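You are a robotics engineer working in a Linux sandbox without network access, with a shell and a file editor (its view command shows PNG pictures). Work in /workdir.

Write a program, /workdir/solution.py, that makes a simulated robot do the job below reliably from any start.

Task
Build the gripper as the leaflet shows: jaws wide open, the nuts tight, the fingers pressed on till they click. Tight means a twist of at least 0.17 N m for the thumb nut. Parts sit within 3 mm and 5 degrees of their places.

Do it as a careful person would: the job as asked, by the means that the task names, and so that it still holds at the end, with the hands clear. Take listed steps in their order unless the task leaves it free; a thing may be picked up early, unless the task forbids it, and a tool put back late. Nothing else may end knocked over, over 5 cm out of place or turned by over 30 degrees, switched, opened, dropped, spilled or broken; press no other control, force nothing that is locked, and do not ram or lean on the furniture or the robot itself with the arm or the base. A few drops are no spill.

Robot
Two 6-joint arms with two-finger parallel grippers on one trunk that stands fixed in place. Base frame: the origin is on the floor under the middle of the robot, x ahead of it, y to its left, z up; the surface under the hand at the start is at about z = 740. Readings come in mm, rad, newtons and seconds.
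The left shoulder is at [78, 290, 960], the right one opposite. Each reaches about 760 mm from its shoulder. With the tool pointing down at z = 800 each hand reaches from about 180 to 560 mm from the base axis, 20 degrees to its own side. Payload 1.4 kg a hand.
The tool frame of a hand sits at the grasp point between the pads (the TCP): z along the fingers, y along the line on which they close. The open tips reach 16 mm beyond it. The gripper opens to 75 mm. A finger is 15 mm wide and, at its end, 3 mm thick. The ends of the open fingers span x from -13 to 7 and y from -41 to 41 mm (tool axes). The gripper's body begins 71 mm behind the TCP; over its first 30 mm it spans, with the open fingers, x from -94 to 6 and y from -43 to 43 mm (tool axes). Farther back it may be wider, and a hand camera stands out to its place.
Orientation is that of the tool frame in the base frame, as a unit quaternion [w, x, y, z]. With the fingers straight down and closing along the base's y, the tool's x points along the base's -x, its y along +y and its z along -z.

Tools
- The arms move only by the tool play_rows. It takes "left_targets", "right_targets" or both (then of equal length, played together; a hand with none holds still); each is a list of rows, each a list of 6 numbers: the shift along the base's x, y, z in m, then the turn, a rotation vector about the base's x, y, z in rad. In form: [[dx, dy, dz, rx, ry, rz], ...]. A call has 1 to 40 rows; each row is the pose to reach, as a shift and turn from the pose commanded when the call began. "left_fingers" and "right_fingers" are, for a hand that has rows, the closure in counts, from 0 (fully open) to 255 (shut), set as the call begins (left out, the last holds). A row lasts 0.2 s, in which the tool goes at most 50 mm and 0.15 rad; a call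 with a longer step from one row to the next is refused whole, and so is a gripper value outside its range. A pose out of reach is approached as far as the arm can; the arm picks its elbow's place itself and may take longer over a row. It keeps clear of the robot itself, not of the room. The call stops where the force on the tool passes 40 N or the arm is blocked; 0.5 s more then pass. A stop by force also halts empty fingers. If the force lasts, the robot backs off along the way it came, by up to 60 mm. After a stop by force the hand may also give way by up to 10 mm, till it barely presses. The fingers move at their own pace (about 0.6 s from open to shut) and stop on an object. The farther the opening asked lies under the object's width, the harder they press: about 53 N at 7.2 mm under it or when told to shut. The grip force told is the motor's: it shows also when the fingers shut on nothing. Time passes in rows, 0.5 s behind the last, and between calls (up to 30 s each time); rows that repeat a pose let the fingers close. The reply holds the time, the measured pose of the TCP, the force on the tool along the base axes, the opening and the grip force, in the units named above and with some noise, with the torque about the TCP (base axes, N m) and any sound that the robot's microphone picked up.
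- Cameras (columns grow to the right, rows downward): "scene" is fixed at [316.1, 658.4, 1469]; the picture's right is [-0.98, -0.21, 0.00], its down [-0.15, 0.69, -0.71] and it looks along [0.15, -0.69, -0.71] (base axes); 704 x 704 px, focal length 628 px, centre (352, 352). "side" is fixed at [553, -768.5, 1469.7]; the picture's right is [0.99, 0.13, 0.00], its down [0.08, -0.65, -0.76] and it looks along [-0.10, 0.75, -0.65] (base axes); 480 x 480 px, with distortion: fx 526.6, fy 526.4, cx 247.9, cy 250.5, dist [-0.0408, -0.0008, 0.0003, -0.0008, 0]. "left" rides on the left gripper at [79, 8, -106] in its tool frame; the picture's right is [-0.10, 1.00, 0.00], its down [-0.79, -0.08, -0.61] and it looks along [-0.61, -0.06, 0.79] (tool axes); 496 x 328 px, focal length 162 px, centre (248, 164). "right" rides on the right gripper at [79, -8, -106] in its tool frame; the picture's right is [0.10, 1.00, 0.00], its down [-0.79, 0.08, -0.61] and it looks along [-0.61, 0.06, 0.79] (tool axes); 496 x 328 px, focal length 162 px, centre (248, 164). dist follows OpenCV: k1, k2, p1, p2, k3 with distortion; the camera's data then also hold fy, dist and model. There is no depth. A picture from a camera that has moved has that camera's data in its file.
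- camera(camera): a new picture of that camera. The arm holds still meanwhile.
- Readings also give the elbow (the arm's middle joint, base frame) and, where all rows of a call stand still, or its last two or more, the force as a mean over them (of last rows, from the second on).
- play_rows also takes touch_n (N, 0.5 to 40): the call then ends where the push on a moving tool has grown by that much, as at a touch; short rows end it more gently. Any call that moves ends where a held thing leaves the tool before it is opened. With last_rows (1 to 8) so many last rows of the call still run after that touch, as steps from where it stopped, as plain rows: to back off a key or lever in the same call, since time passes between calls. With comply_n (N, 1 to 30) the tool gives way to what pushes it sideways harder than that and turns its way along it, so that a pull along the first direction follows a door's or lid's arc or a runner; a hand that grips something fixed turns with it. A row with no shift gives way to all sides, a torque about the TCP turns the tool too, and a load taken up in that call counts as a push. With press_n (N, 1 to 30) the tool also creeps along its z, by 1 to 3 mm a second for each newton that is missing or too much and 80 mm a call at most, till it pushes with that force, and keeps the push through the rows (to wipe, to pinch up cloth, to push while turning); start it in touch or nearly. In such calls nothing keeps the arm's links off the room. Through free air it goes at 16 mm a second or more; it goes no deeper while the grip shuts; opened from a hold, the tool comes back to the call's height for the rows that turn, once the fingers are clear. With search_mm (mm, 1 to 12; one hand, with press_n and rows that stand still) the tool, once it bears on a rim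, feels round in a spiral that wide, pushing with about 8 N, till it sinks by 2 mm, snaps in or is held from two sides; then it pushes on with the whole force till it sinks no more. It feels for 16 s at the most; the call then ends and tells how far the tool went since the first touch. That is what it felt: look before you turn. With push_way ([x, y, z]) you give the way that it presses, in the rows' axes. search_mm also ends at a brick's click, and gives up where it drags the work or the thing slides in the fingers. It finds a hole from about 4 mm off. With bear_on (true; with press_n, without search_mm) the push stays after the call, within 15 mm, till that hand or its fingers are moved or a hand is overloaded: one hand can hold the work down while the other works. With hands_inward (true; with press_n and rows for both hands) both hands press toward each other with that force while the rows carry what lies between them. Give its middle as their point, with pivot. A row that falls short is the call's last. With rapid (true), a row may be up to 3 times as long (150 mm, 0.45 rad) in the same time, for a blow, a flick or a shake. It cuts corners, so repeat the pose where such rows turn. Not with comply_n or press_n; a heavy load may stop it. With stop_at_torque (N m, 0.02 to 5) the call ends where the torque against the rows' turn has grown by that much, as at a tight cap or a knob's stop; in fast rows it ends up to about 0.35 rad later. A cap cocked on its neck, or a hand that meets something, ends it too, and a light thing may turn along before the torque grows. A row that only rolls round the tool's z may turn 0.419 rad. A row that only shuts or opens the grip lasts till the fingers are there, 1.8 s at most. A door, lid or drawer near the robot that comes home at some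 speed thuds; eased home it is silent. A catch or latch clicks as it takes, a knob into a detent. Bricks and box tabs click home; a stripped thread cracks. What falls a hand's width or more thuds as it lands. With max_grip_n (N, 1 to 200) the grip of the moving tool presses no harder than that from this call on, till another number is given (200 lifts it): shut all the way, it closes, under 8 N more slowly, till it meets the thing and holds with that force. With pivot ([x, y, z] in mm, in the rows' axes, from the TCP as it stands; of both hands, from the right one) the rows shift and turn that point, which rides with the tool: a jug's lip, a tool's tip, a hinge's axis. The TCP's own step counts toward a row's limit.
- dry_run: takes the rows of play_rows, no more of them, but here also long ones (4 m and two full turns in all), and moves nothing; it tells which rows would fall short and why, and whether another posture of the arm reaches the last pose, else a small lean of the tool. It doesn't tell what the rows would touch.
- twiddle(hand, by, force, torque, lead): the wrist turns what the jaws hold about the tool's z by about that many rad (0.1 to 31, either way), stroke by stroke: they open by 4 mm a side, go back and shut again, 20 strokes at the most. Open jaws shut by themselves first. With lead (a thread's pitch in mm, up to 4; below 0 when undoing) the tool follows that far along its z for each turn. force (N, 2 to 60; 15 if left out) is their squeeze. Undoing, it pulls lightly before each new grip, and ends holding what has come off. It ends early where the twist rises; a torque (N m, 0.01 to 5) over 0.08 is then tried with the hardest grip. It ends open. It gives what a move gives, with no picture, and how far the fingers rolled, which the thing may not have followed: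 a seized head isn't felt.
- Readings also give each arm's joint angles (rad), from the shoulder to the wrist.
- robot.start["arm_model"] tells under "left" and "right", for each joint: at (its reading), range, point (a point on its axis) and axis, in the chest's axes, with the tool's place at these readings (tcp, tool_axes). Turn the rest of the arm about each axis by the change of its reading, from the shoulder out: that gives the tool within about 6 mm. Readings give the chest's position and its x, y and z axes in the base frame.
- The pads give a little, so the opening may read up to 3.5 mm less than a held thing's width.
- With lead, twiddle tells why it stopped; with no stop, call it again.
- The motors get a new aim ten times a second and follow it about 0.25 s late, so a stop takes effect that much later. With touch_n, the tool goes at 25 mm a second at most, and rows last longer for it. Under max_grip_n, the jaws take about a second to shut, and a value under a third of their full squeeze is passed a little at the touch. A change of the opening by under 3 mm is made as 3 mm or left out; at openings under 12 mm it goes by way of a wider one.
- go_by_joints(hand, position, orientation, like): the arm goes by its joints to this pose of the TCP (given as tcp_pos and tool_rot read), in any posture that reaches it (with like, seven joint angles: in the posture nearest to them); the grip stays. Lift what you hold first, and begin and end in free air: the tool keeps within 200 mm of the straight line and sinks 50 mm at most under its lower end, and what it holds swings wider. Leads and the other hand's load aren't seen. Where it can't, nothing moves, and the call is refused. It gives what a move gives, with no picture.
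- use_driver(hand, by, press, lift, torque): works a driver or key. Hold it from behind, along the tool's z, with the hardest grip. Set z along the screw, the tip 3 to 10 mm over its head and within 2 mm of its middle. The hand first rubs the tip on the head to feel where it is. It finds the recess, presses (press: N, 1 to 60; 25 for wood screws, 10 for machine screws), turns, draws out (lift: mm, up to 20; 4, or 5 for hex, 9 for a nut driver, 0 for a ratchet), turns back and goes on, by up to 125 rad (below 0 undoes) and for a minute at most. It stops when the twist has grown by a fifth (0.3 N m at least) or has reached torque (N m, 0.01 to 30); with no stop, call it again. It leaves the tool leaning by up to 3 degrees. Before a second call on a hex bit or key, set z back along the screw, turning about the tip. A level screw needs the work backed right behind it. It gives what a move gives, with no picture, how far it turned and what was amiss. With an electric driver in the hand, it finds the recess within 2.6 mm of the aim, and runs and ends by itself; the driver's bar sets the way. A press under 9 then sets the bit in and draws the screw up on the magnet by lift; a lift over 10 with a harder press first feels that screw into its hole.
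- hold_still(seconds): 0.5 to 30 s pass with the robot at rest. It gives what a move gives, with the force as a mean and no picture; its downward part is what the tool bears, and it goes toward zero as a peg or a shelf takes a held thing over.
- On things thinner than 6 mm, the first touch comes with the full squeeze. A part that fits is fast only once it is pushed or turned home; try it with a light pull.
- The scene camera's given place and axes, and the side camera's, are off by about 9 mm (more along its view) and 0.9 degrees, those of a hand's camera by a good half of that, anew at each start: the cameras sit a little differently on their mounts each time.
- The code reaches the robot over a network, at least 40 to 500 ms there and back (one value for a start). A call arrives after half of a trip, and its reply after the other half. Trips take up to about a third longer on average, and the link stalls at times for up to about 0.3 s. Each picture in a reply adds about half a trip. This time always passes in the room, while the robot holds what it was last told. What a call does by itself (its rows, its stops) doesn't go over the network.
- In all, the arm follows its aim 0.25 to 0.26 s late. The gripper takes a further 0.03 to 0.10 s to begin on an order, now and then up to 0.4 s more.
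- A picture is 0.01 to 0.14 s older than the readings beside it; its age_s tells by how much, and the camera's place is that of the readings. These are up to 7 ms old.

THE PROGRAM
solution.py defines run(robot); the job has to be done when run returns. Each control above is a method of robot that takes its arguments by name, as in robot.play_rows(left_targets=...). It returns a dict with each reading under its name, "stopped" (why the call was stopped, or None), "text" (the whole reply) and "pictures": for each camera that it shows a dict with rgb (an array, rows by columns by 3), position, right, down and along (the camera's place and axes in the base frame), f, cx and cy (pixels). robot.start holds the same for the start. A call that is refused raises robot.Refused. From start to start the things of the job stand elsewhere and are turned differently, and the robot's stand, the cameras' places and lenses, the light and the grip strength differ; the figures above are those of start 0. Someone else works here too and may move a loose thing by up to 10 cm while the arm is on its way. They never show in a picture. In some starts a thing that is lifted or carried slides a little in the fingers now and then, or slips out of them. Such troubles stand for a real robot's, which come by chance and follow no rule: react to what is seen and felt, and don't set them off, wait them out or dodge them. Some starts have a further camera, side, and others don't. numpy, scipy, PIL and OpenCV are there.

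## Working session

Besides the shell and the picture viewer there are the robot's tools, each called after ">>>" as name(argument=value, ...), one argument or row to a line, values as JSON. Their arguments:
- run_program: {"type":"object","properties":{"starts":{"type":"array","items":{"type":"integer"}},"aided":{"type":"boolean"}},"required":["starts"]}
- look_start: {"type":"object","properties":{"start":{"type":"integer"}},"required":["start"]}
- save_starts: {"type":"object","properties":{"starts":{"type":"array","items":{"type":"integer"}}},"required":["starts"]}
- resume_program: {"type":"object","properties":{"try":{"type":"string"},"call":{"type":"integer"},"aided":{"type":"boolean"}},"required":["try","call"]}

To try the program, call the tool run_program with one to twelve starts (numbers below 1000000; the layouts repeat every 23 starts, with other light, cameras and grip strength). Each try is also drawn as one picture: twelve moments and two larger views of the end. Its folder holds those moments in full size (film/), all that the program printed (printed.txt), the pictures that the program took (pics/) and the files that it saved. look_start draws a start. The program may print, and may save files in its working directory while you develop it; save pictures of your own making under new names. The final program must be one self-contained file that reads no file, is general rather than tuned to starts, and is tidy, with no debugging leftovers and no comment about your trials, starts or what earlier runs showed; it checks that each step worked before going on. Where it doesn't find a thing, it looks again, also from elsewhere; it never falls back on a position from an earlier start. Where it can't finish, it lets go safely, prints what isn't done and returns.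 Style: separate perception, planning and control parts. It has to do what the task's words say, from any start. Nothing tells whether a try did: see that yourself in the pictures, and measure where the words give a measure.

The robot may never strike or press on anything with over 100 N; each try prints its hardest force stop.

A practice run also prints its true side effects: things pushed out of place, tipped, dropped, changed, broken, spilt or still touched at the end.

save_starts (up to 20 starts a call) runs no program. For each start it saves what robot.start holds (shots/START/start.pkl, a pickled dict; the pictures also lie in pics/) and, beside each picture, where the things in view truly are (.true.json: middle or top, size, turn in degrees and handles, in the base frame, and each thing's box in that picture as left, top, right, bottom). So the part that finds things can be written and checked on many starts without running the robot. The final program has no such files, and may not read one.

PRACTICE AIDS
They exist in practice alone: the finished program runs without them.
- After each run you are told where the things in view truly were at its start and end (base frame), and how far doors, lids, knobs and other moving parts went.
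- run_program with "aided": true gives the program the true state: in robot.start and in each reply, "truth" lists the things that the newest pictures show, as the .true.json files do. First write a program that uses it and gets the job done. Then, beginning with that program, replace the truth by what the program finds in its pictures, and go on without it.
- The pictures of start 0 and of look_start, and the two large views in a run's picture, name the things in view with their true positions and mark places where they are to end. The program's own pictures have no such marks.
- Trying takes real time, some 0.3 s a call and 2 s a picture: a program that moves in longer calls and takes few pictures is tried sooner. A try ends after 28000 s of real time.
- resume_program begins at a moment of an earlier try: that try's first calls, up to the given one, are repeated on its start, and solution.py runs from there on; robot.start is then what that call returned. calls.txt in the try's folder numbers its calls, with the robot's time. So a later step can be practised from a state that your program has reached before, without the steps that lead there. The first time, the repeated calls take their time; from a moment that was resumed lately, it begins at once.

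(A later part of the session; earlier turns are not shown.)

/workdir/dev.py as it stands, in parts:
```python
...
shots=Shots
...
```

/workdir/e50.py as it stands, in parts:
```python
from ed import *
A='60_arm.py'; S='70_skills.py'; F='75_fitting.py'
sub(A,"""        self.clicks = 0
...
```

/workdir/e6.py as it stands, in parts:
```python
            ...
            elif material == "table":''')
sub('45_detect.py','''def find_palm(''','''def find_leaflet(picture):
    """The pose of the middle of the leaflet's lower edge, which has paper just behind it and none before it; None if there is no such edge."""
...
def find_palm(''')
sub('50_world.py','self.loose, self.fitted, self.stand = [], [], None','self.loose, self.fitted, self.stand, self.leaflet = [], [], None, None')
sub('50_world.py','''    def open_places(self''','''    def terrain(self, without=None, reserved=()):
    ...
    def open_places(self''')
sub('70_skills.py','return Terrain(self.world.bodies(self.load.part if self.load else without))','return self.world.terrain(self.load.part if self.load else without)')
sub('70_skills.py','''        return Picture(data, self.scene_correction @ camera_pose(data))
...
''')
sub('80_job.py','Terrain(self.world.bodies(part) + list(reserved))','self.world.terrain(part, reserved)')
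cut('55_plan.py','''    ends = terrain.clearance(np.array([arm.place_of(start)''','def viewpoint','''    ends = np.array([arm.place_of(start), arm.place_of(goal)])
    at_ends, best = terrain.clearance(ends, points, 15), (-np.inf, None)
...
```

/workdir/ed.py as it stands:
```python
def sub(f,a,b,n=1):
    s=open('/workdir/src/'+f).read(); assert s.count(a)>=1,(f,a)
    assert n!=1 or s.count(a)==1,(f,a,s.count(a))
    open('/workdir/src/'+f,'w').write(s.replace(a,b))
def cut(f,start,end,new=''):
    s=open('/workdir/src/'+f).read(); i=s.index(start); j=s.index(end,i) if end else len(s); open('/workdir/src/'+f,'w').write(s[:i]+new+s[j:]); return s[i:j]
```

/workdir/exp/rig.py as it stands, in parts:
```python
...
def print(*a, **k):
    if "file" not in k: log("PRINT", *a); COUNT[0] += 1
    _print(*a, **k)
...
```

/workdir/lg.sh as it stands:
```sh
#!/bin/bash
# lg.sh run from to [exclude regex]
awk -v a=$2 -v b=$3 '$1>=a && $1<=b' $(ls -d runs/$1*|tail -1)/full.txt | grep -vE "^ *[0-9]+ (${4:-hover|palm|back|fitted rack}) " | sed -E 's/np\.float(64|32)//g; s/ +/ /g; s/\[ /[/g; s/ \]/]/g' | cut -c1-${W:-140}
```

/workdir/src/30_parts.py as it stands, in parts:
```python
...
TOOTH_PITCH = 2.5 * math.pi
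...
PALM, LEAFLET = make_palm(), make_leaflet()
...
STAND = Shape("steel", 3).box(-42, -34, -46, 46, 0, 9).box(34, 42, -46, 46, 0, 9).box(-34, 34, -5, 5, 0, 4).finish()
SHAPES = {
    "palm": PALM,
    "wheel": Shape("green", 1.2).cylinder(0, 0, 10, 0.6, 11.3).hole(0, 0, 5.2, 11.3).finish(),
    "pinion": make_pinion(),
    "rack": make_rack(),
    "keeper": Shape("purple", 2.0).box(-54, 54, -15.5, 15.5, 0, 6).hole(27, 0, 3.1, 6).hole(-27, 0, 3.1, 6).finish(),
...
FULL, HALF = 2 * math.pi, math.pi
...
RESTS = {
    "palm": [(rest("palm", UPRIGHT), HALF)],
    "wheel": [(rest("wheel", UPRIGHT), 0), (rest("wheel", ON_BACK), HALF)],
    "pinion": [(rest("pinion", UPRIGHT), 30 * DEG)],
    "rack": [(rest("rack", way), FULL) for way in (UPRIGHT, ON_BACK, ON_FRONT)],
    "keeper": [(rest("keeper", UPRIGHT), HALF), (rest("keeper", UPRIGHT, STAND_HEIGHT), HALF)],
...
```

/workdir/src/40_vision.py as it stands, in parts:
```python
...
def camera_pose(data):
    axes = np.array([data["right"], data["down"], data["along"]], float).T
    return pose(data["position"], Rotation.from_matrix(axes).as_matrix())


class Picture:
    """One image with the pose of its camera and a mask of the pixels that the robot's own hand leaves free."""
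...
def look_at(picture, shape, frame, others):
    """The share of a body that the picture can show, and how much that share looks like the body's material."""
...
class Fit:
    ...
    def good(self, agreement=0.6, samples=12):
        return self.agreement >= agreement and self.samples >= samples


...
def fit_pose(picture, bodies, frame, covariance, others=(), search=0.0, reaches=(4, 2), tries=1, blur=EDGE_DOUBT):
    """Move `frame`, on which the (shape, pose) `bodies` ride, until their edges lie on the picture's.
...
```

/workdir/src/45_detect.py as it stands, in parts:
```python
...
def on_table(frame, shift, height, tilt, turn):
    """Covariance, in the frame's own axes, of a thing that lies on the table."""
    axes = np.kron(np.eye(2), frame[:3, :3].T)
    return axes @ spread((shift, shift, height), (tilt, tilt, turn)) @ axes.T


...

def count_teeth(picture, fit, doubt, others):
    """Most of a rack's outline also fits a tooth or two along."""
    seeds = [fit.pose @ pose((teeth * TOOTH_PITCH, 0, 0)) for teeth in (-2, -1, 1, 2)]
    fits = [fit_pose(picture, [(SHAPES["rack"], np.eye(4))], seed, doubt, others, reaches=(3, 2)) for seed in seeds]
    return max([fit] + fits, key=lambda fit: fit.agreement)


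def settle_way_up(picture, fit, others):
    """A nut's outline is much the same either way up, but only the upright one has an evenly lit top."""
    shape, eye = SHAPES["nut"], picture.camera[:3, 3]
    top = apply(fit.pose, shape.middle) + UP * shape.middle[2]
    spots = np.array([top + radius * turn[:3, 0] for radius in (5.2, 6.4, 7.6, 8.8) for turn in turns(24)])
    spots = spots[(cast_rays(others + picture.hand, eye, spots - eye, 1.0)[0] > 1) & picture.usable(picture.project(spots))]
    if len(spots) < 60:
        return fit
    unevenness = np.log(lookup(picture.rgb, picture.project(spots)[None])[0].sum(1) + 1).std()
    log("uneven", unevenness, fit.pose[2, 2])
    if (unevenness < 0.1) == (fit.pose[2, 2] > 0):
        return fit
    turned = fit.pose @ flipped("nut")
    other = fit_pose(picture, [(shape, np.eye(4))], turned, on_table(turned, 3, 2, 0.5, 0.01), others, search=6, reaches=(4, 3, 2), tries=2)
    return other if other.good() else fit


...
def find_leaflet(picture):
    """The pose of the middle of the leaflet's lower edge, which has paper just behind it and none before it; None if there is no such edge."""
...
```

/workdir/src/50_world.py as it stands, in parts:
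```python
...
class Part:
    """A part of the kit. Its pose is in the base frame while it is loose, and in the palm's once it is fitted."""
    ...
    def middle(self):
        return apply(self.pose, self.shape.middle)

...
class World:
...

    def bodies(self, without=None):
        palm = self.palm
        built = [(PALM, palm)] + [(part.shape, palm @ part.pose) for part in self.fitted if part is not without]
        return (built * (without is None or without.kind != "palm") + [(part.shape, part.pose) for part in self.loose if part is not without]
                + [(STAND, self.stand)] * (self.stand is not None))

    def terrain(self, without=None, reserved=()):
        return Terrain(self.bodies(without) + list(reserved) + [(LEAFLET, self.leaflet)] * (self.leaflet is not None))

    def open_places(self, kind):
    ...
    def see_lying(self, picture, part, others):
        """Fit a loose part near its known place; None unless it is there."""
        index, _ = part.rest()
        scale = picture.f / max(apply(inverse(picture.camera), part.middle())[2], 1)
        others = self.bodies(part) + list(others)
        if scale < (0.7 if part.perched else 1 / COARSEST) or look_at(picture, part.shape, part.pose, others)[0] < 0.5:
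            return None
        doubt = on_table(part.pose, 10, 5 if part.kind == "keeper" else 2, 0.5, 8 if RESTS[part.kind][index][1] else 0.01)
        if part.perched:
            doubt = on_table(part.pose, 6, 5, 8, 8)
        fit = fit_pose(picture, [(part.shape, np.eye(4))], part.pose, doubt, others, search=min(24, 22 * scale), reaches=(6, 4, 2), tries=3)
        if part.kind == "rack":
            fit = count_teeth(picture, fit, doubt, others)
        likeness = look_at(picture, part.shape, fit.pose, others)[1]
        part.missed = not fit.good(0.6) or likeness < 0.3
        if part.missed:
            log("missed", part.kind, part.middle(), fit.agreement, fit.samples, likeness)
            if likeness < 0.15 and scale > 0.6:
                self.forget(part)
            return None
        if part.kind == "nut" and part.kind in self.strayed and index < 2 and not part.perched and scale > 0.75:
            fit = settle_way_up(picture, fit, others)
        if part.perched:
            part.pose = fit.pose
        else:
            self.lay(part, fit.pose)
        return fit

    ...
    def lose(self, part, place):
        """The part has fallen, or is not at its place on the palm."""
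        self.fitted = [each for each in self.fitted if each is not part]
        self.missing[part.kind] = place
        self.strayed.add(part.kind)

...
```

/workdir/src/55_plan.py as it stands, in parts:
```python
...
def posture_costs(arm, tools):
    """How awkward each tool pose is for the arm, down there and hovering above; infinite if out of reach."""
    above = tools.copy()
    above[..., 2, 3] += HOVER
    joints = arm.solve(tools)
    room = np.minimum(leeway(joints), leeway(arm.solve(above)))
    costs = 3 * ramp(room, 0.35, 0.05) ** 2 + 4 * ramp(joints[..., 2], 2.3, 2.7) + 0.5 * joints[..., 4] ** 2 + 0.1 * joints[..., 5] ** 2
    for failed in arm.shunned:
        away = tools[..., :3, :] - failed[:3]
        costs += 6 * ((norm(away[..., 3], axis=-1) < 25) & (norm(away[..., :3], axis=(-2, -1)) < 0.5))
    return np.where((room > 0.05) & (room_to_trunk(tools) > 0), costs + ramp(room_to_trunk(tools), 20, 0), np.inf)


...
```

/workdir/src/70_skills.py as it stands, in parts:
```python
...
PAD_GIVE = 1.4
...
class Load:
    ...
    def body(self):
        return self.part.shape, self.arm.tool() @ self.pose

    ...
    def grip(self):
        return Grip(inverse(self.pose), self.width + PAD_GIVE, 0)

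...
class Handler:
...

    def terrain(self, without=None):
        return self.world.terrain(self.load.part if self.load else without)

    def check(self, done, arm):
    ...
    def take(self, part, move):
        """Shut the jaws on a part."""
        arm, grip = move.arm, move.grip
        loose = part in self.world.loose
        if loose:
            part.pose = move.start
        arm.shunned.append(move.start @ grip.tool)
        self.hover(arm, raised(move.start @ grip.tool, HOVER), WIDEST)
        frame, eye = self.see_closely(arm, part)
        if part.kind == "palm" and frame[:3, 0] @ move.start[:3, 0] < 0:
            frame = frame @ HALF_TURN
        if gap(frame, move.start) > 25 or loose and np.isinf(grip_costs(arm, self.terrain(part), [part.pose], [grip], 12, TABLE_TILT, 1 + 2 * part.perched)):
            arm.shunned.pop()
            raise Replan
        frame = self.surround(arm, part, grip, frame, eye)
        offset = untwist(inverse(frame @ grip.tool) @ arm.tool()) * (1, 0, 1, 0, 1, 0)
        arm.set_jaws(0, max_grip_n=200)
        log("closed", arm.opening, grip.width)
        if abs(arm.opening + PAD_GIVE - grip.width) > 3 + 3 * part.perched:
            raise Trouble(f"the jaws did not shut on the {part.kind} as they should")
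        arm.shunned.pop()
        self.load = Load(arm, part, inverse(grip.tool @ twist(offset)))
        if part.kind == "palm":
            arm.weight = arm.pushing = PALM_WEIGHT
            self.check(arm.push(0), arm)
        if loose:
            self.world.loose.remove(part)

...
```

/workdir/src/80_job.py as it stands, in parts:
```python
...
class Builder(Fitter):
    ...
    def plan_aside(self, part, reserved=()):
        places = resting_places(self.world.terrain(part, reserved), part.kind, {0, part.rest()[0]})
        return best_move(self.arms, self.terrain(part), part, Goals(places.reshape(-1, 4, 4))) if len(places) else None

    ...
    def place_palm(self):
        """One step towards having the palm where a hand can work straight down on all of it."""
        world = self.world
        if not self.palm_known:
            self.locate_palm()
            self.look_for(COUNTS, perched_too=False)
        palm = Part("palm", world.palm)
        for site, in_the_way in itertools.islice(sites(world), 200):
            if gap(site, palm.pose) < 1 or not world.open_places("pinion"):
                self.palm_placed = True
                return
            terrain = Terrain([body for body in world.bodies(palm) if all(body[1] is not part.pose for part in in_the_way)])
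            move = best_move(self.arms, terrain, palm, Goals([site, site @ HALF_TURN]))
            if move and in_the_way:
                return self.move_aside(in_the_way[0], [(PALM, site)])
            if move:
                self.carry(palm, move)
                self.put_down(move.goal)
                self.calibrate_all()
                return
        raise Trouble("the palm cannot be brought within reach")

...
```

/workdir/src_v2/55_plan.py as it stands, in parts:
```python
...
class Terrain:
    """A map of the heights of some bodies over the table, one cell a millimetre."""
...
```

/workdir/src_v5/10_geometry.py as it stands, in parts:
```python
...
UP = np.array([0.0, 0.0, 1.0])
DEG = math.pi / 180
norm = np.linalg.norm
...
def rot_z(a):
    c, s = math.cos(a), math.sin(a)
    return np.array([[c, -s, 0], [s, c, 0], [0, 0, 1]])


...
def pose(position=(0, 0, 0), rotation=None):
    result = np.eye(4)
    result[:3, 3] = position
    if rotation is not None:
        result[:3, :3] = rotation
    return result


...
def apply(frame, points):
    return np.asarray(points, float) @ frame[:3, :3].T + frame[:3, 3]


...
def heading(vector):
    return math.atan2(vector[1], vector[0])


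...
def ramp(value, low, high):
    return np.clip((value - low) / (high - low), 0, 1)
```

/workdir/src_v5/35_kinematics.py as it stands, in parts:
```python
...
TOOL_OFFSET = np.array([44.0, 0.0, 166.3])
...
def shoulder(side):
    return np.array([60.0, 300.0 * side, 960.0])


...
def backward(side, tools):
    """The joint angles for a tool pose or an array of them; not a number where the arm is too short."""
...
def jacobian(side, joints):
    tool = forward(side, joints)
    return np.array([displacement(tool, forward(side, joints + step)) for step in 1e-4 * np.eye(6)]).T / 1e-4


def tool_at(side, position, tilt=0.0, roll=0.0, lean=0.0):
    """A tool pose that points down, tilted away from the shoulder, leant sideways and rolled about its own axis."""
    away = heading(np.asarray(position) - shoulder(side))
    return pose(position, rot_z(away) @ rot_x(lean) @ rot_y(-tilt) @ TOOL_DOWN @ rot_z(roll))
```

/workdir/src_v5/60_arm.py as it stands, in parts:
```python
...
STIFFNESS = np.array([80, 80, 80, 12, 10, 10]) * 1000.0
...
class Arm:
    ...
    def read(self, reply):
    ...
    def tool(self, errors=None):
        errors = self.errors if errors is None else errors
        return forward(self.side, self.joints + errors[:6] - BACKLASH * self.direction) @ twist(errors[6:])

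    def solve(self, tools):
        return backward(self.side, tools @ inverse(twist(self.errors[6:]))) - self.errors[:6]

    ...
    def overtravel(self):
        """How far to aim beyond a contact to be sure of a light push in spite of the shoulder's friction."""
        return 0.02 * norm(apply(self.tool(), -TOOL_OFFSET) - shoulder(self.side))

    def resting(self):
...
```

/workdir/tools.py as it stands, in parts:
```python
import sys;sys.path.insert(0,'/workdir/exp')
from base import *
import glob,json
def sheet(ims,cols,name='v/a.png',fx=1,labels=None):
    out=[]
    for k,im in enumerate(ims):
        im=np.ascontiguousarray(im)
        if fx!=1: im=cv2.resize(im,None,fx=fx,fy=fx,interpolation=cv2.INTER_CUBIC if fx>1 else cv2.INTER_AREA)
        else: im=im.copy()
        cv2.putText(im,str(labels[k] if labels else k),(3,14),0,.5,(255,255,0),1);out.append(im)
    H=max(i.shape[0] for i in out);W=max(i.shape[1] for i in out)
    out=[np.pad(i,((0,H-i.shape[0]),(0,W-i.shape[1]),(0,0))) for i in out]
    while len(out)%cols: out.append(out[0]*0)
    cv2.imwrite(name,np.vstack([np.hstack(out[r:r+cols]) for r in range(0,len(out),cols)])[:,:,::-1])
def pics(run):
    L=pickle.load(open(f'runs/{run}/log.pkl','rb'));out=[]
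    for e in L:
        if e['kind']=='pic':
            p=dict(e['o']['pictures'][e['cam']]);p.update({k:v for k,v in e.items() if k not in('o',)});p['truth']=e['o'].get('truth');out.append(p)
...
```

```bash
cd /workdir && cat > t63.py <<'EOF'
from dev import *
def log(*a): pass
for run in sorted(glob.glob('/workdir/runs/022_*')):
    S=shots(run);out=[]
    for i,s in enumerate(S.S):
        if s['tag'] not in('part',): continue
        for j,(k,f) in enumerate(s['bodies']):
            if k!='pad' or f[2,3]>760: continue
            d=norm(f[:3,3]-s['camera'][:3,3])
            if d>230: continue
            p=S[i];pic=p['pic'];oth=[b for n,b in enumerate(p['B']) if n!=j]
            if look_at(pic,SHAPES['pad'],f,oth)[0]<0.8: continue
            mid=apply(f,SHAPES['pad'].middle);h=heading(f[:,0]);r=[]
            for lying,_ in RESTS['pad'][:3]:
                for q in (0,math.pi/2):
                    seed=pose((*mid[:2],0),rot_z(h+q))@lying
                    r.append(fit_pose(pic,[(SHAPES['pad'],np.eye(4))],seed,on_table(seed,5,2,.5,8),oth,search=5,reaches=(4,3,2)).agreement)
            out.append((i,round(d),np.array(r)))
    print(run[-7:],len(out),'own>quarter',sum(r[0]>r[1] for _,_,r in out),'own best',sum(r.argmax()==0 for _,_,r in out))
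    for o in out[-3:]+[o for o in out[:-3] if o[2].argmax()][:3]: print('   ',*o)
EOF
python3 t63.py
```

```text
start72 10 own>quarter 10 own best 9
    107 184 [0.992 0.69  0.634 0.698 0.837 0.626]
    113 193 [1.    0.659 0.935 0.718 0.71  0.655]
    115 201 [0.97  0.519 0.594 0.542 0.618 0.495]
    34 146 [0.372 0.367 0.898 0.556 0.83  0.561]
start76 6 own>quarter 6 own best 6
    108 195 [1.    0.691 0.62  0.69  0.827 0.598]
    112 190 [1.    0.684 0.851 0.665 0.655 0.63 ]
    114 194 [1.    0.503 0.606 0.667 0.657 0.475]
start79 2 own>quarter 2 own best 2
    157 205 [1.    0.675 0.632 0.717 0.853 0.624]
    162 191 [1.    0.685 0.89  0.726 0.726 0.69 ]
start80 5 own>quarter 5 own best 5
    106 193 [0.99  0.615 0.518 0.621 0.794 0.51 ]
    110 177 [0.923 0.69  0.565 0.669 0.836 0.574]
    112 179 [0.99  0.598 0.51  0.648 0.831 0.514]
start83 6 own>quarter 6 own best 6
    115 195 [0.981 0.557 0.619 0.667 0.682 0.598]
    118 184 [1.    0.596 0.541 0.64  0.82  0.517]
    128 184 [1.    0.463 0.776 0.653 0.643 0.458]
start84 5 own>quarter 5 own best 3
    116 180 [0.977 0.661 0.619 0.714 0.802 0.618]
    121 161 [0.891 0.514 0.481 0.61  0.962 0.488]
    123 181 [0.974 0.619 0.519 0.638 0.768 0.516]
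    114 170 [0.84  0.61  0.496 0.602 0.91  0.516]
start85 19 own>quarter 7 own best 6
    118 177 [0.678 0.823 0.672 0.626 0.616 0.811]
    119 226 [1.    0.652 0.721 0.757 0.842 0.739]
    119 203 [0.678 0.991 0.646 0.723 0.621 0.749]
    104 230 [0.906 0.704 0.631 0.642 1.    0.623]
    104 158 [0.52  0.686 0.541 0.43  0.563 0.515]
    106 217 [0.697 1.    0.641 0.526 0.537 0.652]
start86 12 own>quarter 12 own best 12
    114 193 [0.971 0.755 0.73  0.778 0.917 0.728]
    114 181 [1.    0.501 0.588 0.53  0.653 0.505]
    118 181 [0.893 0.691 0.621 0.676 0.823 0.625]
start87 6 own>quarter 5 own best 5
    112 176 [1.    0.612 0.626 0.516 0.638 0.589]
    116 200 [0.199 0.291 0.174 0.204 0.205 0.273]
    117 176 [1.    0.62  0.864 0.734 0.718 0.617]
start88 1 own>quarter 1 own best 1
    50 176 [0.979 0.692 0.683 0.469 0.575 0.533]
start89 5 own>quarter 5 own best 5
    101 217 [0.99  0.706 0.533 0.615 0.681 0.381]
    110 189 [0.981 0.566 0.61  0.67  0.65  0.556]
    114 187 [0.981 0.648 0.882 0.694 0.692 0.644]
start91 7 own>quarter 7 own best 7
    112 177 [1.    0.464 0.632 0.593 0.796 0.466]
    119 196 [1.    0.667 0.636 0.714 0.838 0.628]
    126 193 [0.992 0.667 0.884 0.734 0.726 0.671]
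```

```bash
cd /workdir && cat > t64.py <<'EOF'
from dev import *
for r,tilt in ((200,0),(250,0),(300,0),(400,0),(480,0),(300,20),(400,20),(550,20),(300,45),(350,45),(400,45),(500,45),(650,45),(720,55),(300,-20),(400,-20)):
    t=tool_at(1,(60+r,300,752),tilt*DEG);q=backward(1,t)
    if np.isnan(q).any(): continue
    J=jacobian(1,q)[:3];C=J@np.diag(1/STIFFNESS)@J.T;K=np.linalg.inv(C)
    ot=0.02*norm(apply(t,-TOOL_OFFSET)-shoulder(1))
    print(r,tilt,'elbow',q[2].round(2),'ot',round(ot,1),'1/Czz',round(1/C[2,2],2),'|Kz|',norm(K[:,2]).round(2),'F',(ot*norm(K[:,2])).round(1),'dz per J2 band',round(J[2,1]*0.025,1))
EOF
python3 t64.py; ./lg.sh 022_start85 1500 1545 | tail -22
```

```text
200 0 elbow 2.48 ot 5.0 1/Czz 1.51 |Kz| 1.51 F 7.5 dz per J2 band -4.5
250 0 elbow 2.25 ot 5.9 1/Czz 1.03 |Kz| 1.05 F 6.2 dz per J2 band -5.7
300 0 elbow 2.02 ot 6.9 1/Czz 0.74 |Kz| 0.76 F 5.3 dz per J2 band -7.0
400 0 elbow 1.45 ot 8.9 1/Czz 0.43 |Kz| 0.45 F 4.0 dz per J2 band -9.5
480 0 elbow 0.66 ot 10.5 1/Czz 0.3 |Kz| 0.32 F 3.4 dz per J2 band -11.5
300 20 elbow 2.41 ot 5.7 1/Czz 0.66 |Kz| 1.52 F 8.7 dz per J2 band -7.0
400 20 elbow 1.94 ot 7.7 1/Czz 0.39 |Kz| 0.77 F 6.0 dz per J2 band -9.5
550 20 elbow 0.88 ot 10.7 1/Czz 0.21 |Kz| 0.37 F 4.0 dz per J2 band -13.2
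300 45 elbow 2.83 ot 4.4 1/Czz 0.34 |Kz| 2.71 F 12.0 dz per J2 band -7.0
350 45 elbow 2.62 ot 5.4 1/Czz 0.28 |Kz| 2.2 F 11.9 dz per J2 band -8.2
400 45 elbow 2.41 ot 6.4 1/Czz 0.24 |Kz| 1.71 F 10.9 dz per J2 band -9.5
500 45 elbow 1.94 ot 8.4 1/Czz 0.18 |Kz| 1.05 F 8.8 dz per J2 band -12.0
650 45 elbow 0.87 ot 11.3 1/Czz 0.12 |Kz| 0.56 F 6.3 dz per J2 band -15.7
300 -20 elbow 1.59 ot 8.1 1/Czz 0.43 |Kz| 0.48 F 3.9 dz per J2 band -7.0
400 -20 elbow 0.68 ot 10.1 1/Czz 0.31 |Kz| 0.32 F 3.2 dz per J2 band -9.5
1505 STOP 553 play_rows stopped in row 9 (left hand): the torque grew by the amount asked; the commanded pose is now the measured one
1505 stroke 30.7 [-1.8 -0.9 -0.8] [1.6 0.2 1.4] [-0.04 0.01 -0.16] 22.7
1513 twists [0.2 0.28 0.39] [-3.5 -0.4 -4.4] [-2.4 0.5 2.8]
1518 rack 0.86 211 9.27
1518 rack 0.89 196 9.15
1518 pic 93 verify
1518 fitted nut 0.93 91 1.0 0.97 [0.25 -0.2 -0.38 0.2 0.68 0.]
1518 -- checkpoint 564 ['finger'] cpu 97
1518 == finger left 12.43 tilt [40, 50] 16 [371.2 263.3 750.] [440. 305. 740.]
1527 pic 94 part
1527 part finger 0.98 173 0.95 [-1.4 7.4 -2.4 0.2 0. 0.2]
1531 landed [-4.2 -2.1 -1.5] [2.5 -4.1 0.5] [-10.4 1.8 19.]
1534 landed [-2.3 0.2 -2.] [2.8 -1.1 0.3] [-8.1 1.5 15.2]
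1537 STOP 569 play_rows stopped in row 13 (left hand): the force on the tool passed its limit at 40 N (the readings are from after the
1537 TROUBLE 
1537 PRINT Trouble with the finger: stopped in row 13 (left hand): the force on the tool passed its limit at 40 N (the readings are from aft
1537 -- checkpoint 569 ['finger'] cpu 100
1541 -- checkpoint 572 ['finger'] cpu 100
1541 == finger left 15.42 tilt [50, 40] 42 [369.8 270.7 750.] [395. 170. 740.]
```

```bash
cd /workdir && python3 - <<'EOF'
from ed import *
sub('60_arm.py','''        return 0.02 * norm(apply(self.tool(), -TOOL_OFFSET) - shoulder(self.side))
''','''        slopes = jacobian(self.side, self.joints)[:3]
        stiffness = norm(np.linalg.solve(slopes / STIFFNESS @ slopes.T, UP))
        return min(0.02 * norm(apply(self.tool(), -TOOL_OFFSET) - shoulder(self.side)), 7 / stiffness)
''')
sub('55_plan.py','''    costs = 3 * ramp(room, 0.35, 0.05) ** 2 + 4 * ramp(joints[..., 2], 2.3, 2.7) + 0.5 * joints[..., 4] ** 2 + 0.1 * joints[..., 5] ** 2
''','''    folded = np.interp(joints[..., 2], (2.3, 2.6, 2.9), (0, 3, 18))  # a folded arm is stiff, and lands hard
    costs = 3 * ramp(room, 0.35, 0.05) ** 2 + folded + 0.5 * joints[..., 4] ** 2 + 0.1 * joints[..., 5] ** 2
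''')
cut('45_detect.py','def count_teeth','def settle_way_up','''def rivals(kind, frame, any_way_up):
    """Poses in which a lying part has much the same outline: a rack some teeth along, a pad turned or on another face."""
    if kind == "rack":
        return [frame @ pose((teeth * TOOTH_PITCH, 0, 0)) for teeth in (-2, -1, 1, 2)]
    if kind == "pad":
        spot, turn = apply(frame, SHAPES[kind].middle) * (1, 1, 0), heading(frame[:, np.abs(frame[2, :2]).argmin()])
        return [pose(spot, rot_z(turn + more)) @ lying for lying, _ in RESTS[kind][:3 if any_way_up else 1] for more in (0, HALF / 2)]
    return []


''')
sub('50_world.py','''        if part.kind == "rack":
            fit = count_teeth(picture, fit, doubt, others)
''','''        for seed in rivals(part.kind, fit.pose, part.kind in self.strayed) * (not part.perched):
            rival = fit_pose(picture, [(part.shape, np.eye(4))], seed, on_table(seed, 6, 2, 0.5, 8), others, reaches=(4, 3, 2))
            fit = rival if rival.good(fit.agreement + 0.05 * (part.kind == "pad")) else fit
''')
sub('70_skills.py','''        if abs(arm.opening + PAD_GIVE - grip.width) > 3 + 3 * part.perched:
''','''        if abs(arm.opening + PAD_GIVE - grip.width) > 3 + 3 * part.perched:
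            if loose:
                self.world.lose(part, part.middle())
''')
sub('50_world.py','''        """The part has fallen, or is not at its place on the palm."""
        self.fitted = [each for each in self.fitted if each is not part]
''','''        """The part has fallen, or is not as it was thought to be."""
        self.fitted, self.loose = ([each for each in parts if each is not part] for parts in (self.fitted, self.loose))
''')
sub('80_job.py','''            terrain = Terrain([body for body in world.bodies(palm) if all(body[1] is not part.pose for part in in_the_way)])
''','''            terrain = world.terrain(palm, *in_the_way)
''')
sub('50_world.py','''    def bodies(self, without=None):
        palm = self.palm
        built = [(PALM, palm)] + [(part.shape, palm @ part.pose) for part in self.fitted if part is not without]
        return (built * (without is None or without.kind != "palm") + [(part.shape, part.pose) for part in self.loose if part is not without]
                + [(STAND, self.stand)] * (self.stand is not None))

    def terrain(self, without=None, reserved=()):
        return Terrain(self.bodies(without) + list(reserved) + [(LEAFLET, self.leaflet)] * (self.leaflet is not None))
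''','''    def bodies(self, *without):
        palm = self.palm
        built = [(PALM, palm)] + [(part.shape, palm @ part.pose) for part in self.fitted if part not in without]
        loose = [(part.shape, part.pose) for part in self.loose if part not in without]
        return built * all(part.kind != "palm" for part in without) + loose + [(STAND, self.stand)] * (self.stand is not None)

    def terrain(self, *without, reserved=()):
        return Terrain(self.bodies(*without) + list(reserved) + [(LEAFLET, self.leaflet)] * (self.leaflet is not None))
''')
sub('70_skills.py','''    def terrain(self, without=None):
        return self.world.terrain(self.load.part if self.load else without)
''','''    def terrain(self, *without):
        return self.world.terrain(self.load.part) if self.load else self.world.terrain(*without)
''')
sub('80_job.py','self.world.terrain(part, reserved)','self.world.terrain(part, reserved=reserved)')
EOF
grep -n "terrain(\|bodies(" src/*.py | grep -v "def \|keep(" | cut -c1-170; cat t33.py
```

```text
src/50_world.py:12:    picture, bodies = Picture(data, arm.mount), hand_bodies(arm.side, arm.opening)
src/50_world.py:127:        return Terrain(self.bodies(*without) + list(reserved) + [(LEAFLET, self.leaflet)] * (self.leaflet is not None))
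src/50_world.py:155:        picture.camera, picture.hand = arm.tool() @ arm.mount, hand_bodies(arm.side, arm.opening, arm.tool())
src/50_world.py:172:        others = self.bodies(part) + list(others)
src/50_world.py:209:        return [body for body in self.bodies() if not any(part.missed and body[1] is part.pose for part in self.loose)]
src/50_world.py:219:            for kind, fit in find_parts(picture, self.known_bodies() + [(PALM_SURROUND, self.palm)] + list(others), kinds, habit):
src/50_world.py:237:        fit = find_perched(picture, self.known_bodies(), kind, self.phantoms[-3:])
src/60_arm.py:52:        picture.hand = hand_bodies(self.side, self.opening, tool)
src/70_skills.py:53:        return self.world.terrain(self.load.part) if self.load else self.world.terrain(*without)
src/70_skills.py:65:        return transit(arm, self.terrain(), goal, *([self.load.points()] if self.load else []))
src/70_skills.py:91:                arm.follow(transit(arm, self.terrain(), arm.solve(tool_at(arm.side, (170, 525 * arm.side, 950)))), WIDEST)
src/70_skills.py:95:        tool = viewpoint(arm, self.terrain(), point, *wishes)
src/70_skills.py:209:        if gap(frame, move.start) > 25 or loose and np.isinf(grip_costs(arm, self.terrain(part), [part.pose], [grip], 12, TABLE_TILT, 1 + 2 * part.pe
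src/70_skills.py:242:        if self.terrain().clearance(goal[None], part.shape.edges[:, :3], 6)[0] < -2:
src/70_skills.py:245:        if load.has_slid and not np.isfinite(grip_costs(arm, self.terrain(), [goal], [load.grip()], 6, TABLE_TILT, 2.5)):
src/70_skills.py:262:        plan = plan_drag([arm], self.terrain(part), part)
src/75_fitting.py:146:        move = best_move(self.arms, self.terrain(part), Part(part.kind, now), Goals([now], steepest))
src/80_job.py:78:        places = resting_places(self.world.terrain(part, reserved=reserved), part.kind, {0, part.rest()[0]})
src/80_job.py:79:        return best_move(self.arms, self.terrain(part), part, Goals(places.reshape(-1, 4, 4))) if len(places) else None
src/80_job.py:91:        plan = plan_drag(self.arms, self.terrain(part), part)
src/80_job.py:116:            terrain = world.terrain(palm, *in_the_way)
src/80_job.py:142:            move, final = plan_move(self.arms, self.terrain(part), part, [palm @ place for place in world.open_places(kind)])
src/80_job.py:150:        load, kind, terrain = self.load, self.load.part.kind, self.terrain()
# offline planner walk-through on saved layouts
from dev import *
import time,fake
def tilt(T): return round(math.degrees(math.acos(-T[2,2]*.99999)))
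for i in map(int,sys.argv[1:]):
    r=fake.Fake(i);arms=[Arm(r,n) for n in SIDES];W=World(arms);t0=time.time();out=[]
    for k,p in pickle.load(open(f'v/lay{i}.pkl','rb')):
        if k=='palm': W.calibration.move_palm(p)
        else: W.loose.append(Part(k,p if k!='keeper' else raised(p,749-p[2,3])))
    for p in W.loose: p.lay(p.pose)
    K=[p for p in W.loose if p.kind=='keeper'];W.stand=pose((*(K[0].pose[:2,3]+K[1].pose[:2,3])/2,740),K[0].pose[:3,:3])
    palm=Part('palm',W.palm)
    for n,(site,blk) in enumerate(sites(W)):
        if gap(site,W.palm)<1: out.append('stay');break
        T=Terrain([b for b in W.bodies(palm) if not any(b[1] is p.pose for p in blk)])
        m=best_move(arms,T,palm,Goals([site,site@HALF_TURN]))
        if m:
            out.append(f'site#{n}{site[:2,3]}{heading(site[:,0])/DEG:.0f} {m.arm.name[0]}{tilt(m.start@m.grip.tool)}')
            for p in blk:
                mm=best_move(arms,Terrain(W.bodies(p)),p,Goals(resting_places(Terrain(W.bodies(p)+[(PALM,site)]),p.kind,[p.rest()[0]]).reshape(-1,4,4)))
                out.append('~'+p.kind[:3]+('' if mm else 'FAIL'))
                if mm: p.pose=mm.goal
            W.calibration.move_palm(site);break
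    for kind in COUNTS:
        n=0
        while W.open_places(kind) and n<14:
            n+=1;seats=[W.palm@s for s in W.open_places(kind)];move=None
            parts=sorted((p for p in W.loose if p.kind==kind),key=lambda p:min(norm(p.middle()-shoulder(s)) for s in(1,-1))-1000*getattr(p,'relayed',0))
            for part in parts:
                T=Terrain(W.bodies(part))
                move,final=plan_move(arms,T,part,seats)
                if move: break
            if not move:
                if not parts: out.append('none '+kind);break
                part=parts[0];d=plan_drag(arms,Terrain(W.bodies(part)),part)
                if not d:
                    T=Terrain(W.bodies(part));out.append(f'NO {kind} {part.middle()} stages {len(list(stages(arms,T,kind,seats)))} {[s[:2,3] for s in seats]}');break
                tip=apply(d.tool,JAW_TIP);out.append(f'DRAG{kind[:3]}[t{tilt(d.tool)} r{d.arm.solve(d.tool)[5]/DEG:.0f} b{norm((tip-part.middle())[:2]):.0f} z{tip[2]-740:.0f}]');part.pose=shifted(part.pose,d.shift*.9);continue
            out.append(f"{kind[0]}{'' if final else '>'}{move.arm.name[0].upper()}{tilt(move.start@move.grip.tool)}"+(f'(c{move.cost:.0f})' if move.cost>11 else '')+('' if final else f'/{tilt(move.goal@move.grip.tool)}'))
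            if final: W.loose.remove(part);part.pose=inverse(W.palm)@move.goal;W.fitted.append(part)
            else: part.pose=move.goal;part.relayed=1
    print(i,' '.join(out),'%.0fs'%(time.time()-t0),flush=True)
```

```bash
cd /workdir && python3 - <<'EOF'
s=open('t33.py').read()
s=s.replace("    palm=Part('palm',W.palm)\n","    d=pickle.load(open(f'shots/{i}/start.pkl','rb'))['pictures']['scene'];W.leaflet=find_leaflet(Picture(d,camera_pose(d)))\n    palm=Part('palm',W.palm)\n")
s=s.replace("T=Terrain([b for b in W.bodies(palm) if not any(b[1] is p.pose for p in blk)])","T=W.terrain(palm,*blk)")
s=s.replace("Terrain(W.bodies(p)+[(PALM,site)])","W.terrain(p,reserved=[(PALM,site)])").replace("Terrain(W.bodies(p))","W.terrain(p)").replace("Terrain(W.bodies(part))","W.terrain(part)")
s=s.replace("import time,fake","import time,fake\ndef log(*a): pass\nimport dev;dev.log=log")
open('t33.py','w').write(s)
EOF
nproc; seq 0 22 | xargs -P 6 -n 4 python3 t33.py | sort -n | cut -c1-330
```

```text
2
0 site#0[345. -40.]165 l20 wL0 wR0 wR0 wR30 p>L45/45 pR0 rL15 rL5 kR0 kR10 nR0 nL0 nR0 n>R35/35 nR0 f>L35/55 fL0 f>R15(c19)/15 f>R35/55 fL5 pL0 pL10 25s
1 site#0[345.   0.]45 l0 wR0 wR0 wR0 wR0 pL5 r>L15/15 rL0 r>L30/30 rL0 kR5 DRAGkee[t34 r-33 b30 z6] kR5 nR0 nL0 n>L25/25 nR0 n>R30/30 nL0 f>L35/55 fL0 f>R10(c19)/10 f>L45/45 fL0 pL0 pL5 50s
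2 site#0[345.   0.]150 l5 ~rac wR15 wL0 wL0 wR5 pL0 rL0 r>L25/25 rL5 kR20 DRAGkee[t42 r0 b33 z7] k>R30(c12)/30 kR0 nR0 nR0 nL0 n>L40/40 nL0 f>L45/45 fL0 none finger pL0 58s
3 stay wR0 wR10 wR15 w>R35/35 wL0 p>R50(c12)/50 pL0 rL0 rL15 kR0 kR10 nR0 nL0 n>R25/25 nR0 none nut f>L35/55 fR5 DRAGfin[t38 r102 b15 z10] DRAGfin[t34 r-33 b15 z11] f>R45/45 fR5 pL0 p>L30/30 pL0 33s
4 site#0[375.  40.]90 l10 wR0 wR0 wR0 wR10 pR0 rL0 rL15 kR5 DRAGkee[t34 r33 b30 z6] kR20 nL0 nR0 n>L30/30 nL0 n>R45/45 nL0 f>L0(c18)/0 f>L35/55 fR0 DRAGfin[t42 r0 b36 z12] DRAGfin[t22 r-66 b33 z12] f>L45/45 fL0 pL0 p>L20/20 pL5 77s
5 site#0[345.   0.]0 r0 wR0 wR0 wL30 w>R50(c12)/50 wL0 pL10 rL5 rL0 kR0 kR0 n>R20/20 nR0 n>R20/20 nR0 n>R25/25 nR0 n>R30/30 nL0 f>L5(c18)/5 f>R45/45 fR0 f>L25(c21)/25 f>R45/45 fR5 pL5 pL5 63s
6 site#0[345.  60.]15 r0 ~rac wR0 wR0 wR0 wL5 p>L35/35 pR0 rL0 r>L25/25 rL0 kR0 DRAGkee[t14 r-66 b24 z6] kR5 nL0 nR0 nR0 n>R25/25 nL0 f>R15(c18)/15 f>L45/45 fL0 f>L0(c19)/0 f>L45/45 fL0 pL0 p>L50(c12)/50 pR0 39s
7 site#0[330.  40.]15 r0 wR0 wR0 wR5 wR30 pR20 rL0 rL10 kR0 kR0 nR0 nR0 nR0 nL0 f>R20(c20)/20 f>L45/45 fL0 f>L45/45 fL0 pL0 p>L20/20 pL0 6s
8 site#0[330.   0.]90 l20 ~whe ~pin wL0 wR5 wR15 w>R45/45 wL0 pR0 rL0 rL0 kR0 kR5 nR0 nR0 nR0 n>R35/35 nL0 f>L45/45 fL0 f>L40(c24)/40 f>R45/45 fR0 p>L15/15 pL0 p>R50(c12)/50 pR0 67s
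9 site#0[ 345. -120.]150 l35 wR5 wR0 wR0 wR20 pR0 rL5 rR5 kR0 kR20 nR0 nR0 n>L25/25 nL0 DRAGnut[t62 r68 b12 z17] n>R45/45 nR0 f>L0(c17)/0 f>R45/45 fR0 f>R35(c11)/55 fR10 pL5 p>L35/35 pR0 51s
10 site#0[345.   0.]60 l10 ~nut ~nut wL0 wR0 wR0 wR0 pL0 rL0 r>L30/30 rL0 kR0 kR0 nR0 nR0 nL0 nR0 f>L40/50 fL0 f>L40(c25)/40 f>R45/45 fR0 pL0 pL0 23s
11 site#0[345.   0.]150 l0 wR0 wL5 wR0 wR0 pR0 rL5 rL15 kR10 kR15 nR0 nR0 nR0 n>R40/40 nL0 f>L35/55 fR0 f>L30(c25)/30 f>R40/50 fR0 pL10 p>R15/15 pR0 17s
12 site#0[330.  20.]30 l0 wR0 wR0 wR0 wR0 pR0 rL0 rL5 kR10 DRAGkee[t38 r33 b30 z7] kR10 nL0 nR0 nR0 DRAGnut[t58 r103 b3 z17] n>R50(c12)/50 nL0 f>L35/55 fR5 f>L10(c19)/10 f>L45/45 fL0 pL0 p>L25/25 pL0 92s
13 site#0[345.   0.]150 l5 ~whe ~rac wR0 wR0 wR5 DRAGwhe[t54 r-68 b9 z14] w>R40/40 wL0 p>R40/40 pL0 rR5 rL5 kR0 DRAGkee[t22 r0 b24 z7] kR0 nR0 nR0 nR0 n>R20/20 nR0 f>L45/45 fL0 f>L45/45 fL0 pL0 p>L25/25 pR5 75s
14 site#0[345.   0.]75 l5 ~nut wR0 wR0 wR0 wR0 pR15 rL0 r>L45/45 rR0 DRAGkee[t18 r-66 b24 z7] kR5 DRAGkee[t42 r0 b30 z7] DRAGkee[t18 r-66 b24 z7] kR0 nR0 nR0 nR0 n>R25/25 nL0 f>L45/45 fL0 none finger pL0 42s
15 site#0[345. 120.]30 r10 wR0 wR10 wR10 wR30 pL0 rR0 rL0 kR5 kR20 nR0 nL0 n>R0/0 nL0 n>R20/20 nL0 f>L0(c18)/0 f>L45/45 fL0 f>R45/45 fL5 p>L25/25 pL0 p>L40/40 pL0 8s
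16 site#0[330. -40.]90 l0 ~whe wR0 wR0 wL30 w>L40/40 wL0 pR20 rL5 rL0 kR20 k>R35(c16)/35 kR0 nR0 nR0 nR0 nR0 f>R35/55 fR0 f>L45/45 fL0 pL0 pL10 41s
17 site#0[360.   0.]30 l0 ~nut wR0 wR0 wL30 wL30 pL0 rL0 r>L15/15 rR5 kR5 k>R25/25 kR0 nR0 nL0 nR0 n>L40/40 nL0 f>L5(c18)/5 f>R45/45 fR0 f>L45/45 fL0 pL0 pL0 35s
18 site#0[345.   0.]165 l5 ~nut ~rac wR5 wR25 wR25 wR30 pR0 rR0 r>R35/35 rR0 kR0 kR0 nR0 nR0 nR0 nL0 f>L0(c18)/0 f>R40/50 fR0 f>L45/45 fL0 pL0 pL5 26s
19 site#0[345.   0.]90 l35 wR0 wR0 wR0 wR20 pR0 rL0 r>L35/35 rR0 kR0 kR5 nR0 nR0 nR0 DRAGnut[t42 r102 b27 z3] n>R35/35 nL0 f>L5(c18)/5 f>R45/45 fR0 f>L40/50 fL0 pL0 p>L30/30 pR0 41s
20 site#0[345.   0.]0 r5 wR0 wR0 wR30 w>L40/40 wR0 pR0 rL0 rL20 kR0 kR0 nR0 nR0 n>R35/35 nL0 n>R40/40 nL0 f>L35/55 fR5 none finger pR5 27s
21 site#0[330.   0.]90 r15 wR5 wR0 wR0 wR0 p>R45/45 pL0 rL0 rL10 kR0 DRAGkee[t22 r-0 b27 z2] kR0 nR0 nR0 nR0 n>R35/35 nL0 f>L35/55 fR0 DRAGfin[t38 r102 b36 z12] f>R45(c27)/45 f>L45/45 fL0 pL0 pL10 80s
22 site#0[345.   0.]150 r0 wR0 wL0 wR25 wR30 pR30 rR0 r>L30/30 rL5 kR0 kR5 nR0 nR0 nR0 nL0 f>L45/45 fL0 f>L45(c26)/45 f>R45/45 fR0 pL0 p>L15/15 pL10 23s
```

```bash
cd /workdir && cat build.py && ls exp && cat exp/rig.py 2>/dev/null | head -90
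```

```text
"""build.py            final file;   build.py dev [state.pkl] ['extra code']   with the logging rig"""
import sys,glob,re
src=''.join(open(f).read() for f in sorted(glob.glob('/workdir/src/[0-9]*.py')))
if sys.argv[1:]:
    src+=open('/workdir/exp/rig.py').read()
    for a in sys.argv[2:]: src+=f'RESUME = {"/workdir/"+a!r}\n' if a.endswith('.pkl') else open(a).read() if a.endswith('.py') else a+'\n'
else: src=re.sub(r'^ *(log|keep|checkpoint)\(.*\n','',src,flags=re.M)
compile(src,'solution.py','exec');open('/workdir/solution.py','w').write(src);print(len(src.splitlines()),'lines')
base.py
e1.py
e2.py
e3.py
e4.py
e5.py
e6.py
rig.py


# ---------------------------------------------------------------- development only
import pickle, time, traceback, sys, io
np.set_printoptions(precision=1, suppress=True, linewidth=200)
LOG, SHOTS, NOW, SPY = [], [], [0.0], [None]
OUT, LIMIT, COUNT = [], [2400, 7], [0]
def log(*a):
    if not a: return
    print("%4.0f" % NOW[0], *[round(float(x), 2) if isinstance(x, (float, np.floating)) else (np.array2string(x, precision=2) if isinstance(x, np.ndarray) and np.abs(x).max(initial=0) < 1 else x) for x in a], flush=True, file=OUT[0])
_print = print
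def print(*a, **k):
    if "file" not in k: log("PRINT", *a); COUNT[0] += 1
    _print(*a, **k)
class Spy:
    def __init__(s, robot):
        s.r, s.start, s.Refused, s.truth, s.n = robot, robot.start, robot.Refused, robot.start.get("truth"), 0
    def __getattr__(s, name):
        def call(**kw):
            t0 = time.time(); o = getattr(s.r, name)(**kw)
            s.n += 1
            NOW[0] = o.get("time_s", NOW[0])
            if o.get("truth"): s.truth = o["truth"]
            LOG.append(dict(name=name, kw=kw, o={k: v for k, v in o.items() if k != "pictures"}, n=s.n, t0=t0, t1=time.time()))
            if o.get("stopped"): log("STOP", s.n, name, o["stopped"][:110])
            extra = [k for k in o if k not in KEYS and not k.startswith(("left", "right", "stop"))]
            if extra: log("call", s.n, name, str({k: o[k] for k in extra})[:250])
            return o
        return call
KEYS = {"arm_model", "stopped", "text", "time_s", "chest position", "chest axes", "truth", "pictures", "taken"}
NAMED = dict(SHAPES, stand=STAND)
def keep(tag, picture, arm, bodies, **kw):
    if picture is None: return
    names = {id(v): k for k, v in NAMED.items()}
    SHOTS.append(dict(tag=tag, png=cv2.imencode(".png", picture.rgb.astype(np.uint8))[1], camera=picture.camera, f=picture.f, cx=picture.centre[0] + .5, cy=picture.centre[1] + .5, time=NOW[0], n=SPY[0].n,
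                      hand=arm and (arm.side, arm.opening, arm.tool()), bodies=[(names[id(s)], f.copy()) for s, f in bodies], truth=SPY[0].truth, **kw))
    log("pic", len(SHOTS) - 1, tag)
def dump():
    pickle.dump(dict(log=LOG, shots=SHOTS), open("log.pkl", "wb"))
class Saver(pickle.Pickler):
    def persistent_id(s, o):
        if o is SPY[0]: return ("robot", "")
        if isinstance(o, Shape): return ("shape", [k for k, v in NAMED.items() if v is o][0])
        if isinstance(o, type) and globals().get(o.__name__) is o and o.__module__ == Shape.__module__: return ("class", o.__name__)
class Loader(pickle.Unpickler):
    def persistent_load(s, p): return SPY[0] if p[0] == "robot" else NAMED[p[1]] if p[0] == "shape" else globals()[p[1]]
def checkpoint(builder):
    import os; os.makedirs("states", exist_ok=True)
    with open("states/%d.pkl" % SPY[0].n, "wb") as f: Saver(f).dump(builder)
    if NOW[0] > LIMIT[0] or COUNT[0] > LIMIT[1]: raise RuntimeError("dev limit")
    log("-- checkpoint", SPY[0].n, builder.to_do()[:1], "cpu", round(time.process_time()))
RESUME = None
final_run = run
def run(robot):
    SPY[0] = spy = Spy(robot); OUT[:] = [open('full.txt', 'w')]
    try:
        if RESUME:
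            spy.n = int(RESUME.split("/")[-1][:-4]); builder = Loader(open(RESUME, "rb")).load(); builder.work()
        else: final_run(spy)
    except Exception:
        log(traceback.format_exc()); _print('END', traceback.format_exc().strip().splitlines()[-1][:80])
    dump()
```

```bash
cd /workdir && python3 build.py && python3 undef.py; python3 build.py dev 'LIMIT[:]=3600,14' && cp -r src src_v6
```

```text
2469 lines
undefined set()
attrs {'ORIGIN', 'SIZE'}
unused {'__len__', '_', 'run'}
2579 lines
```

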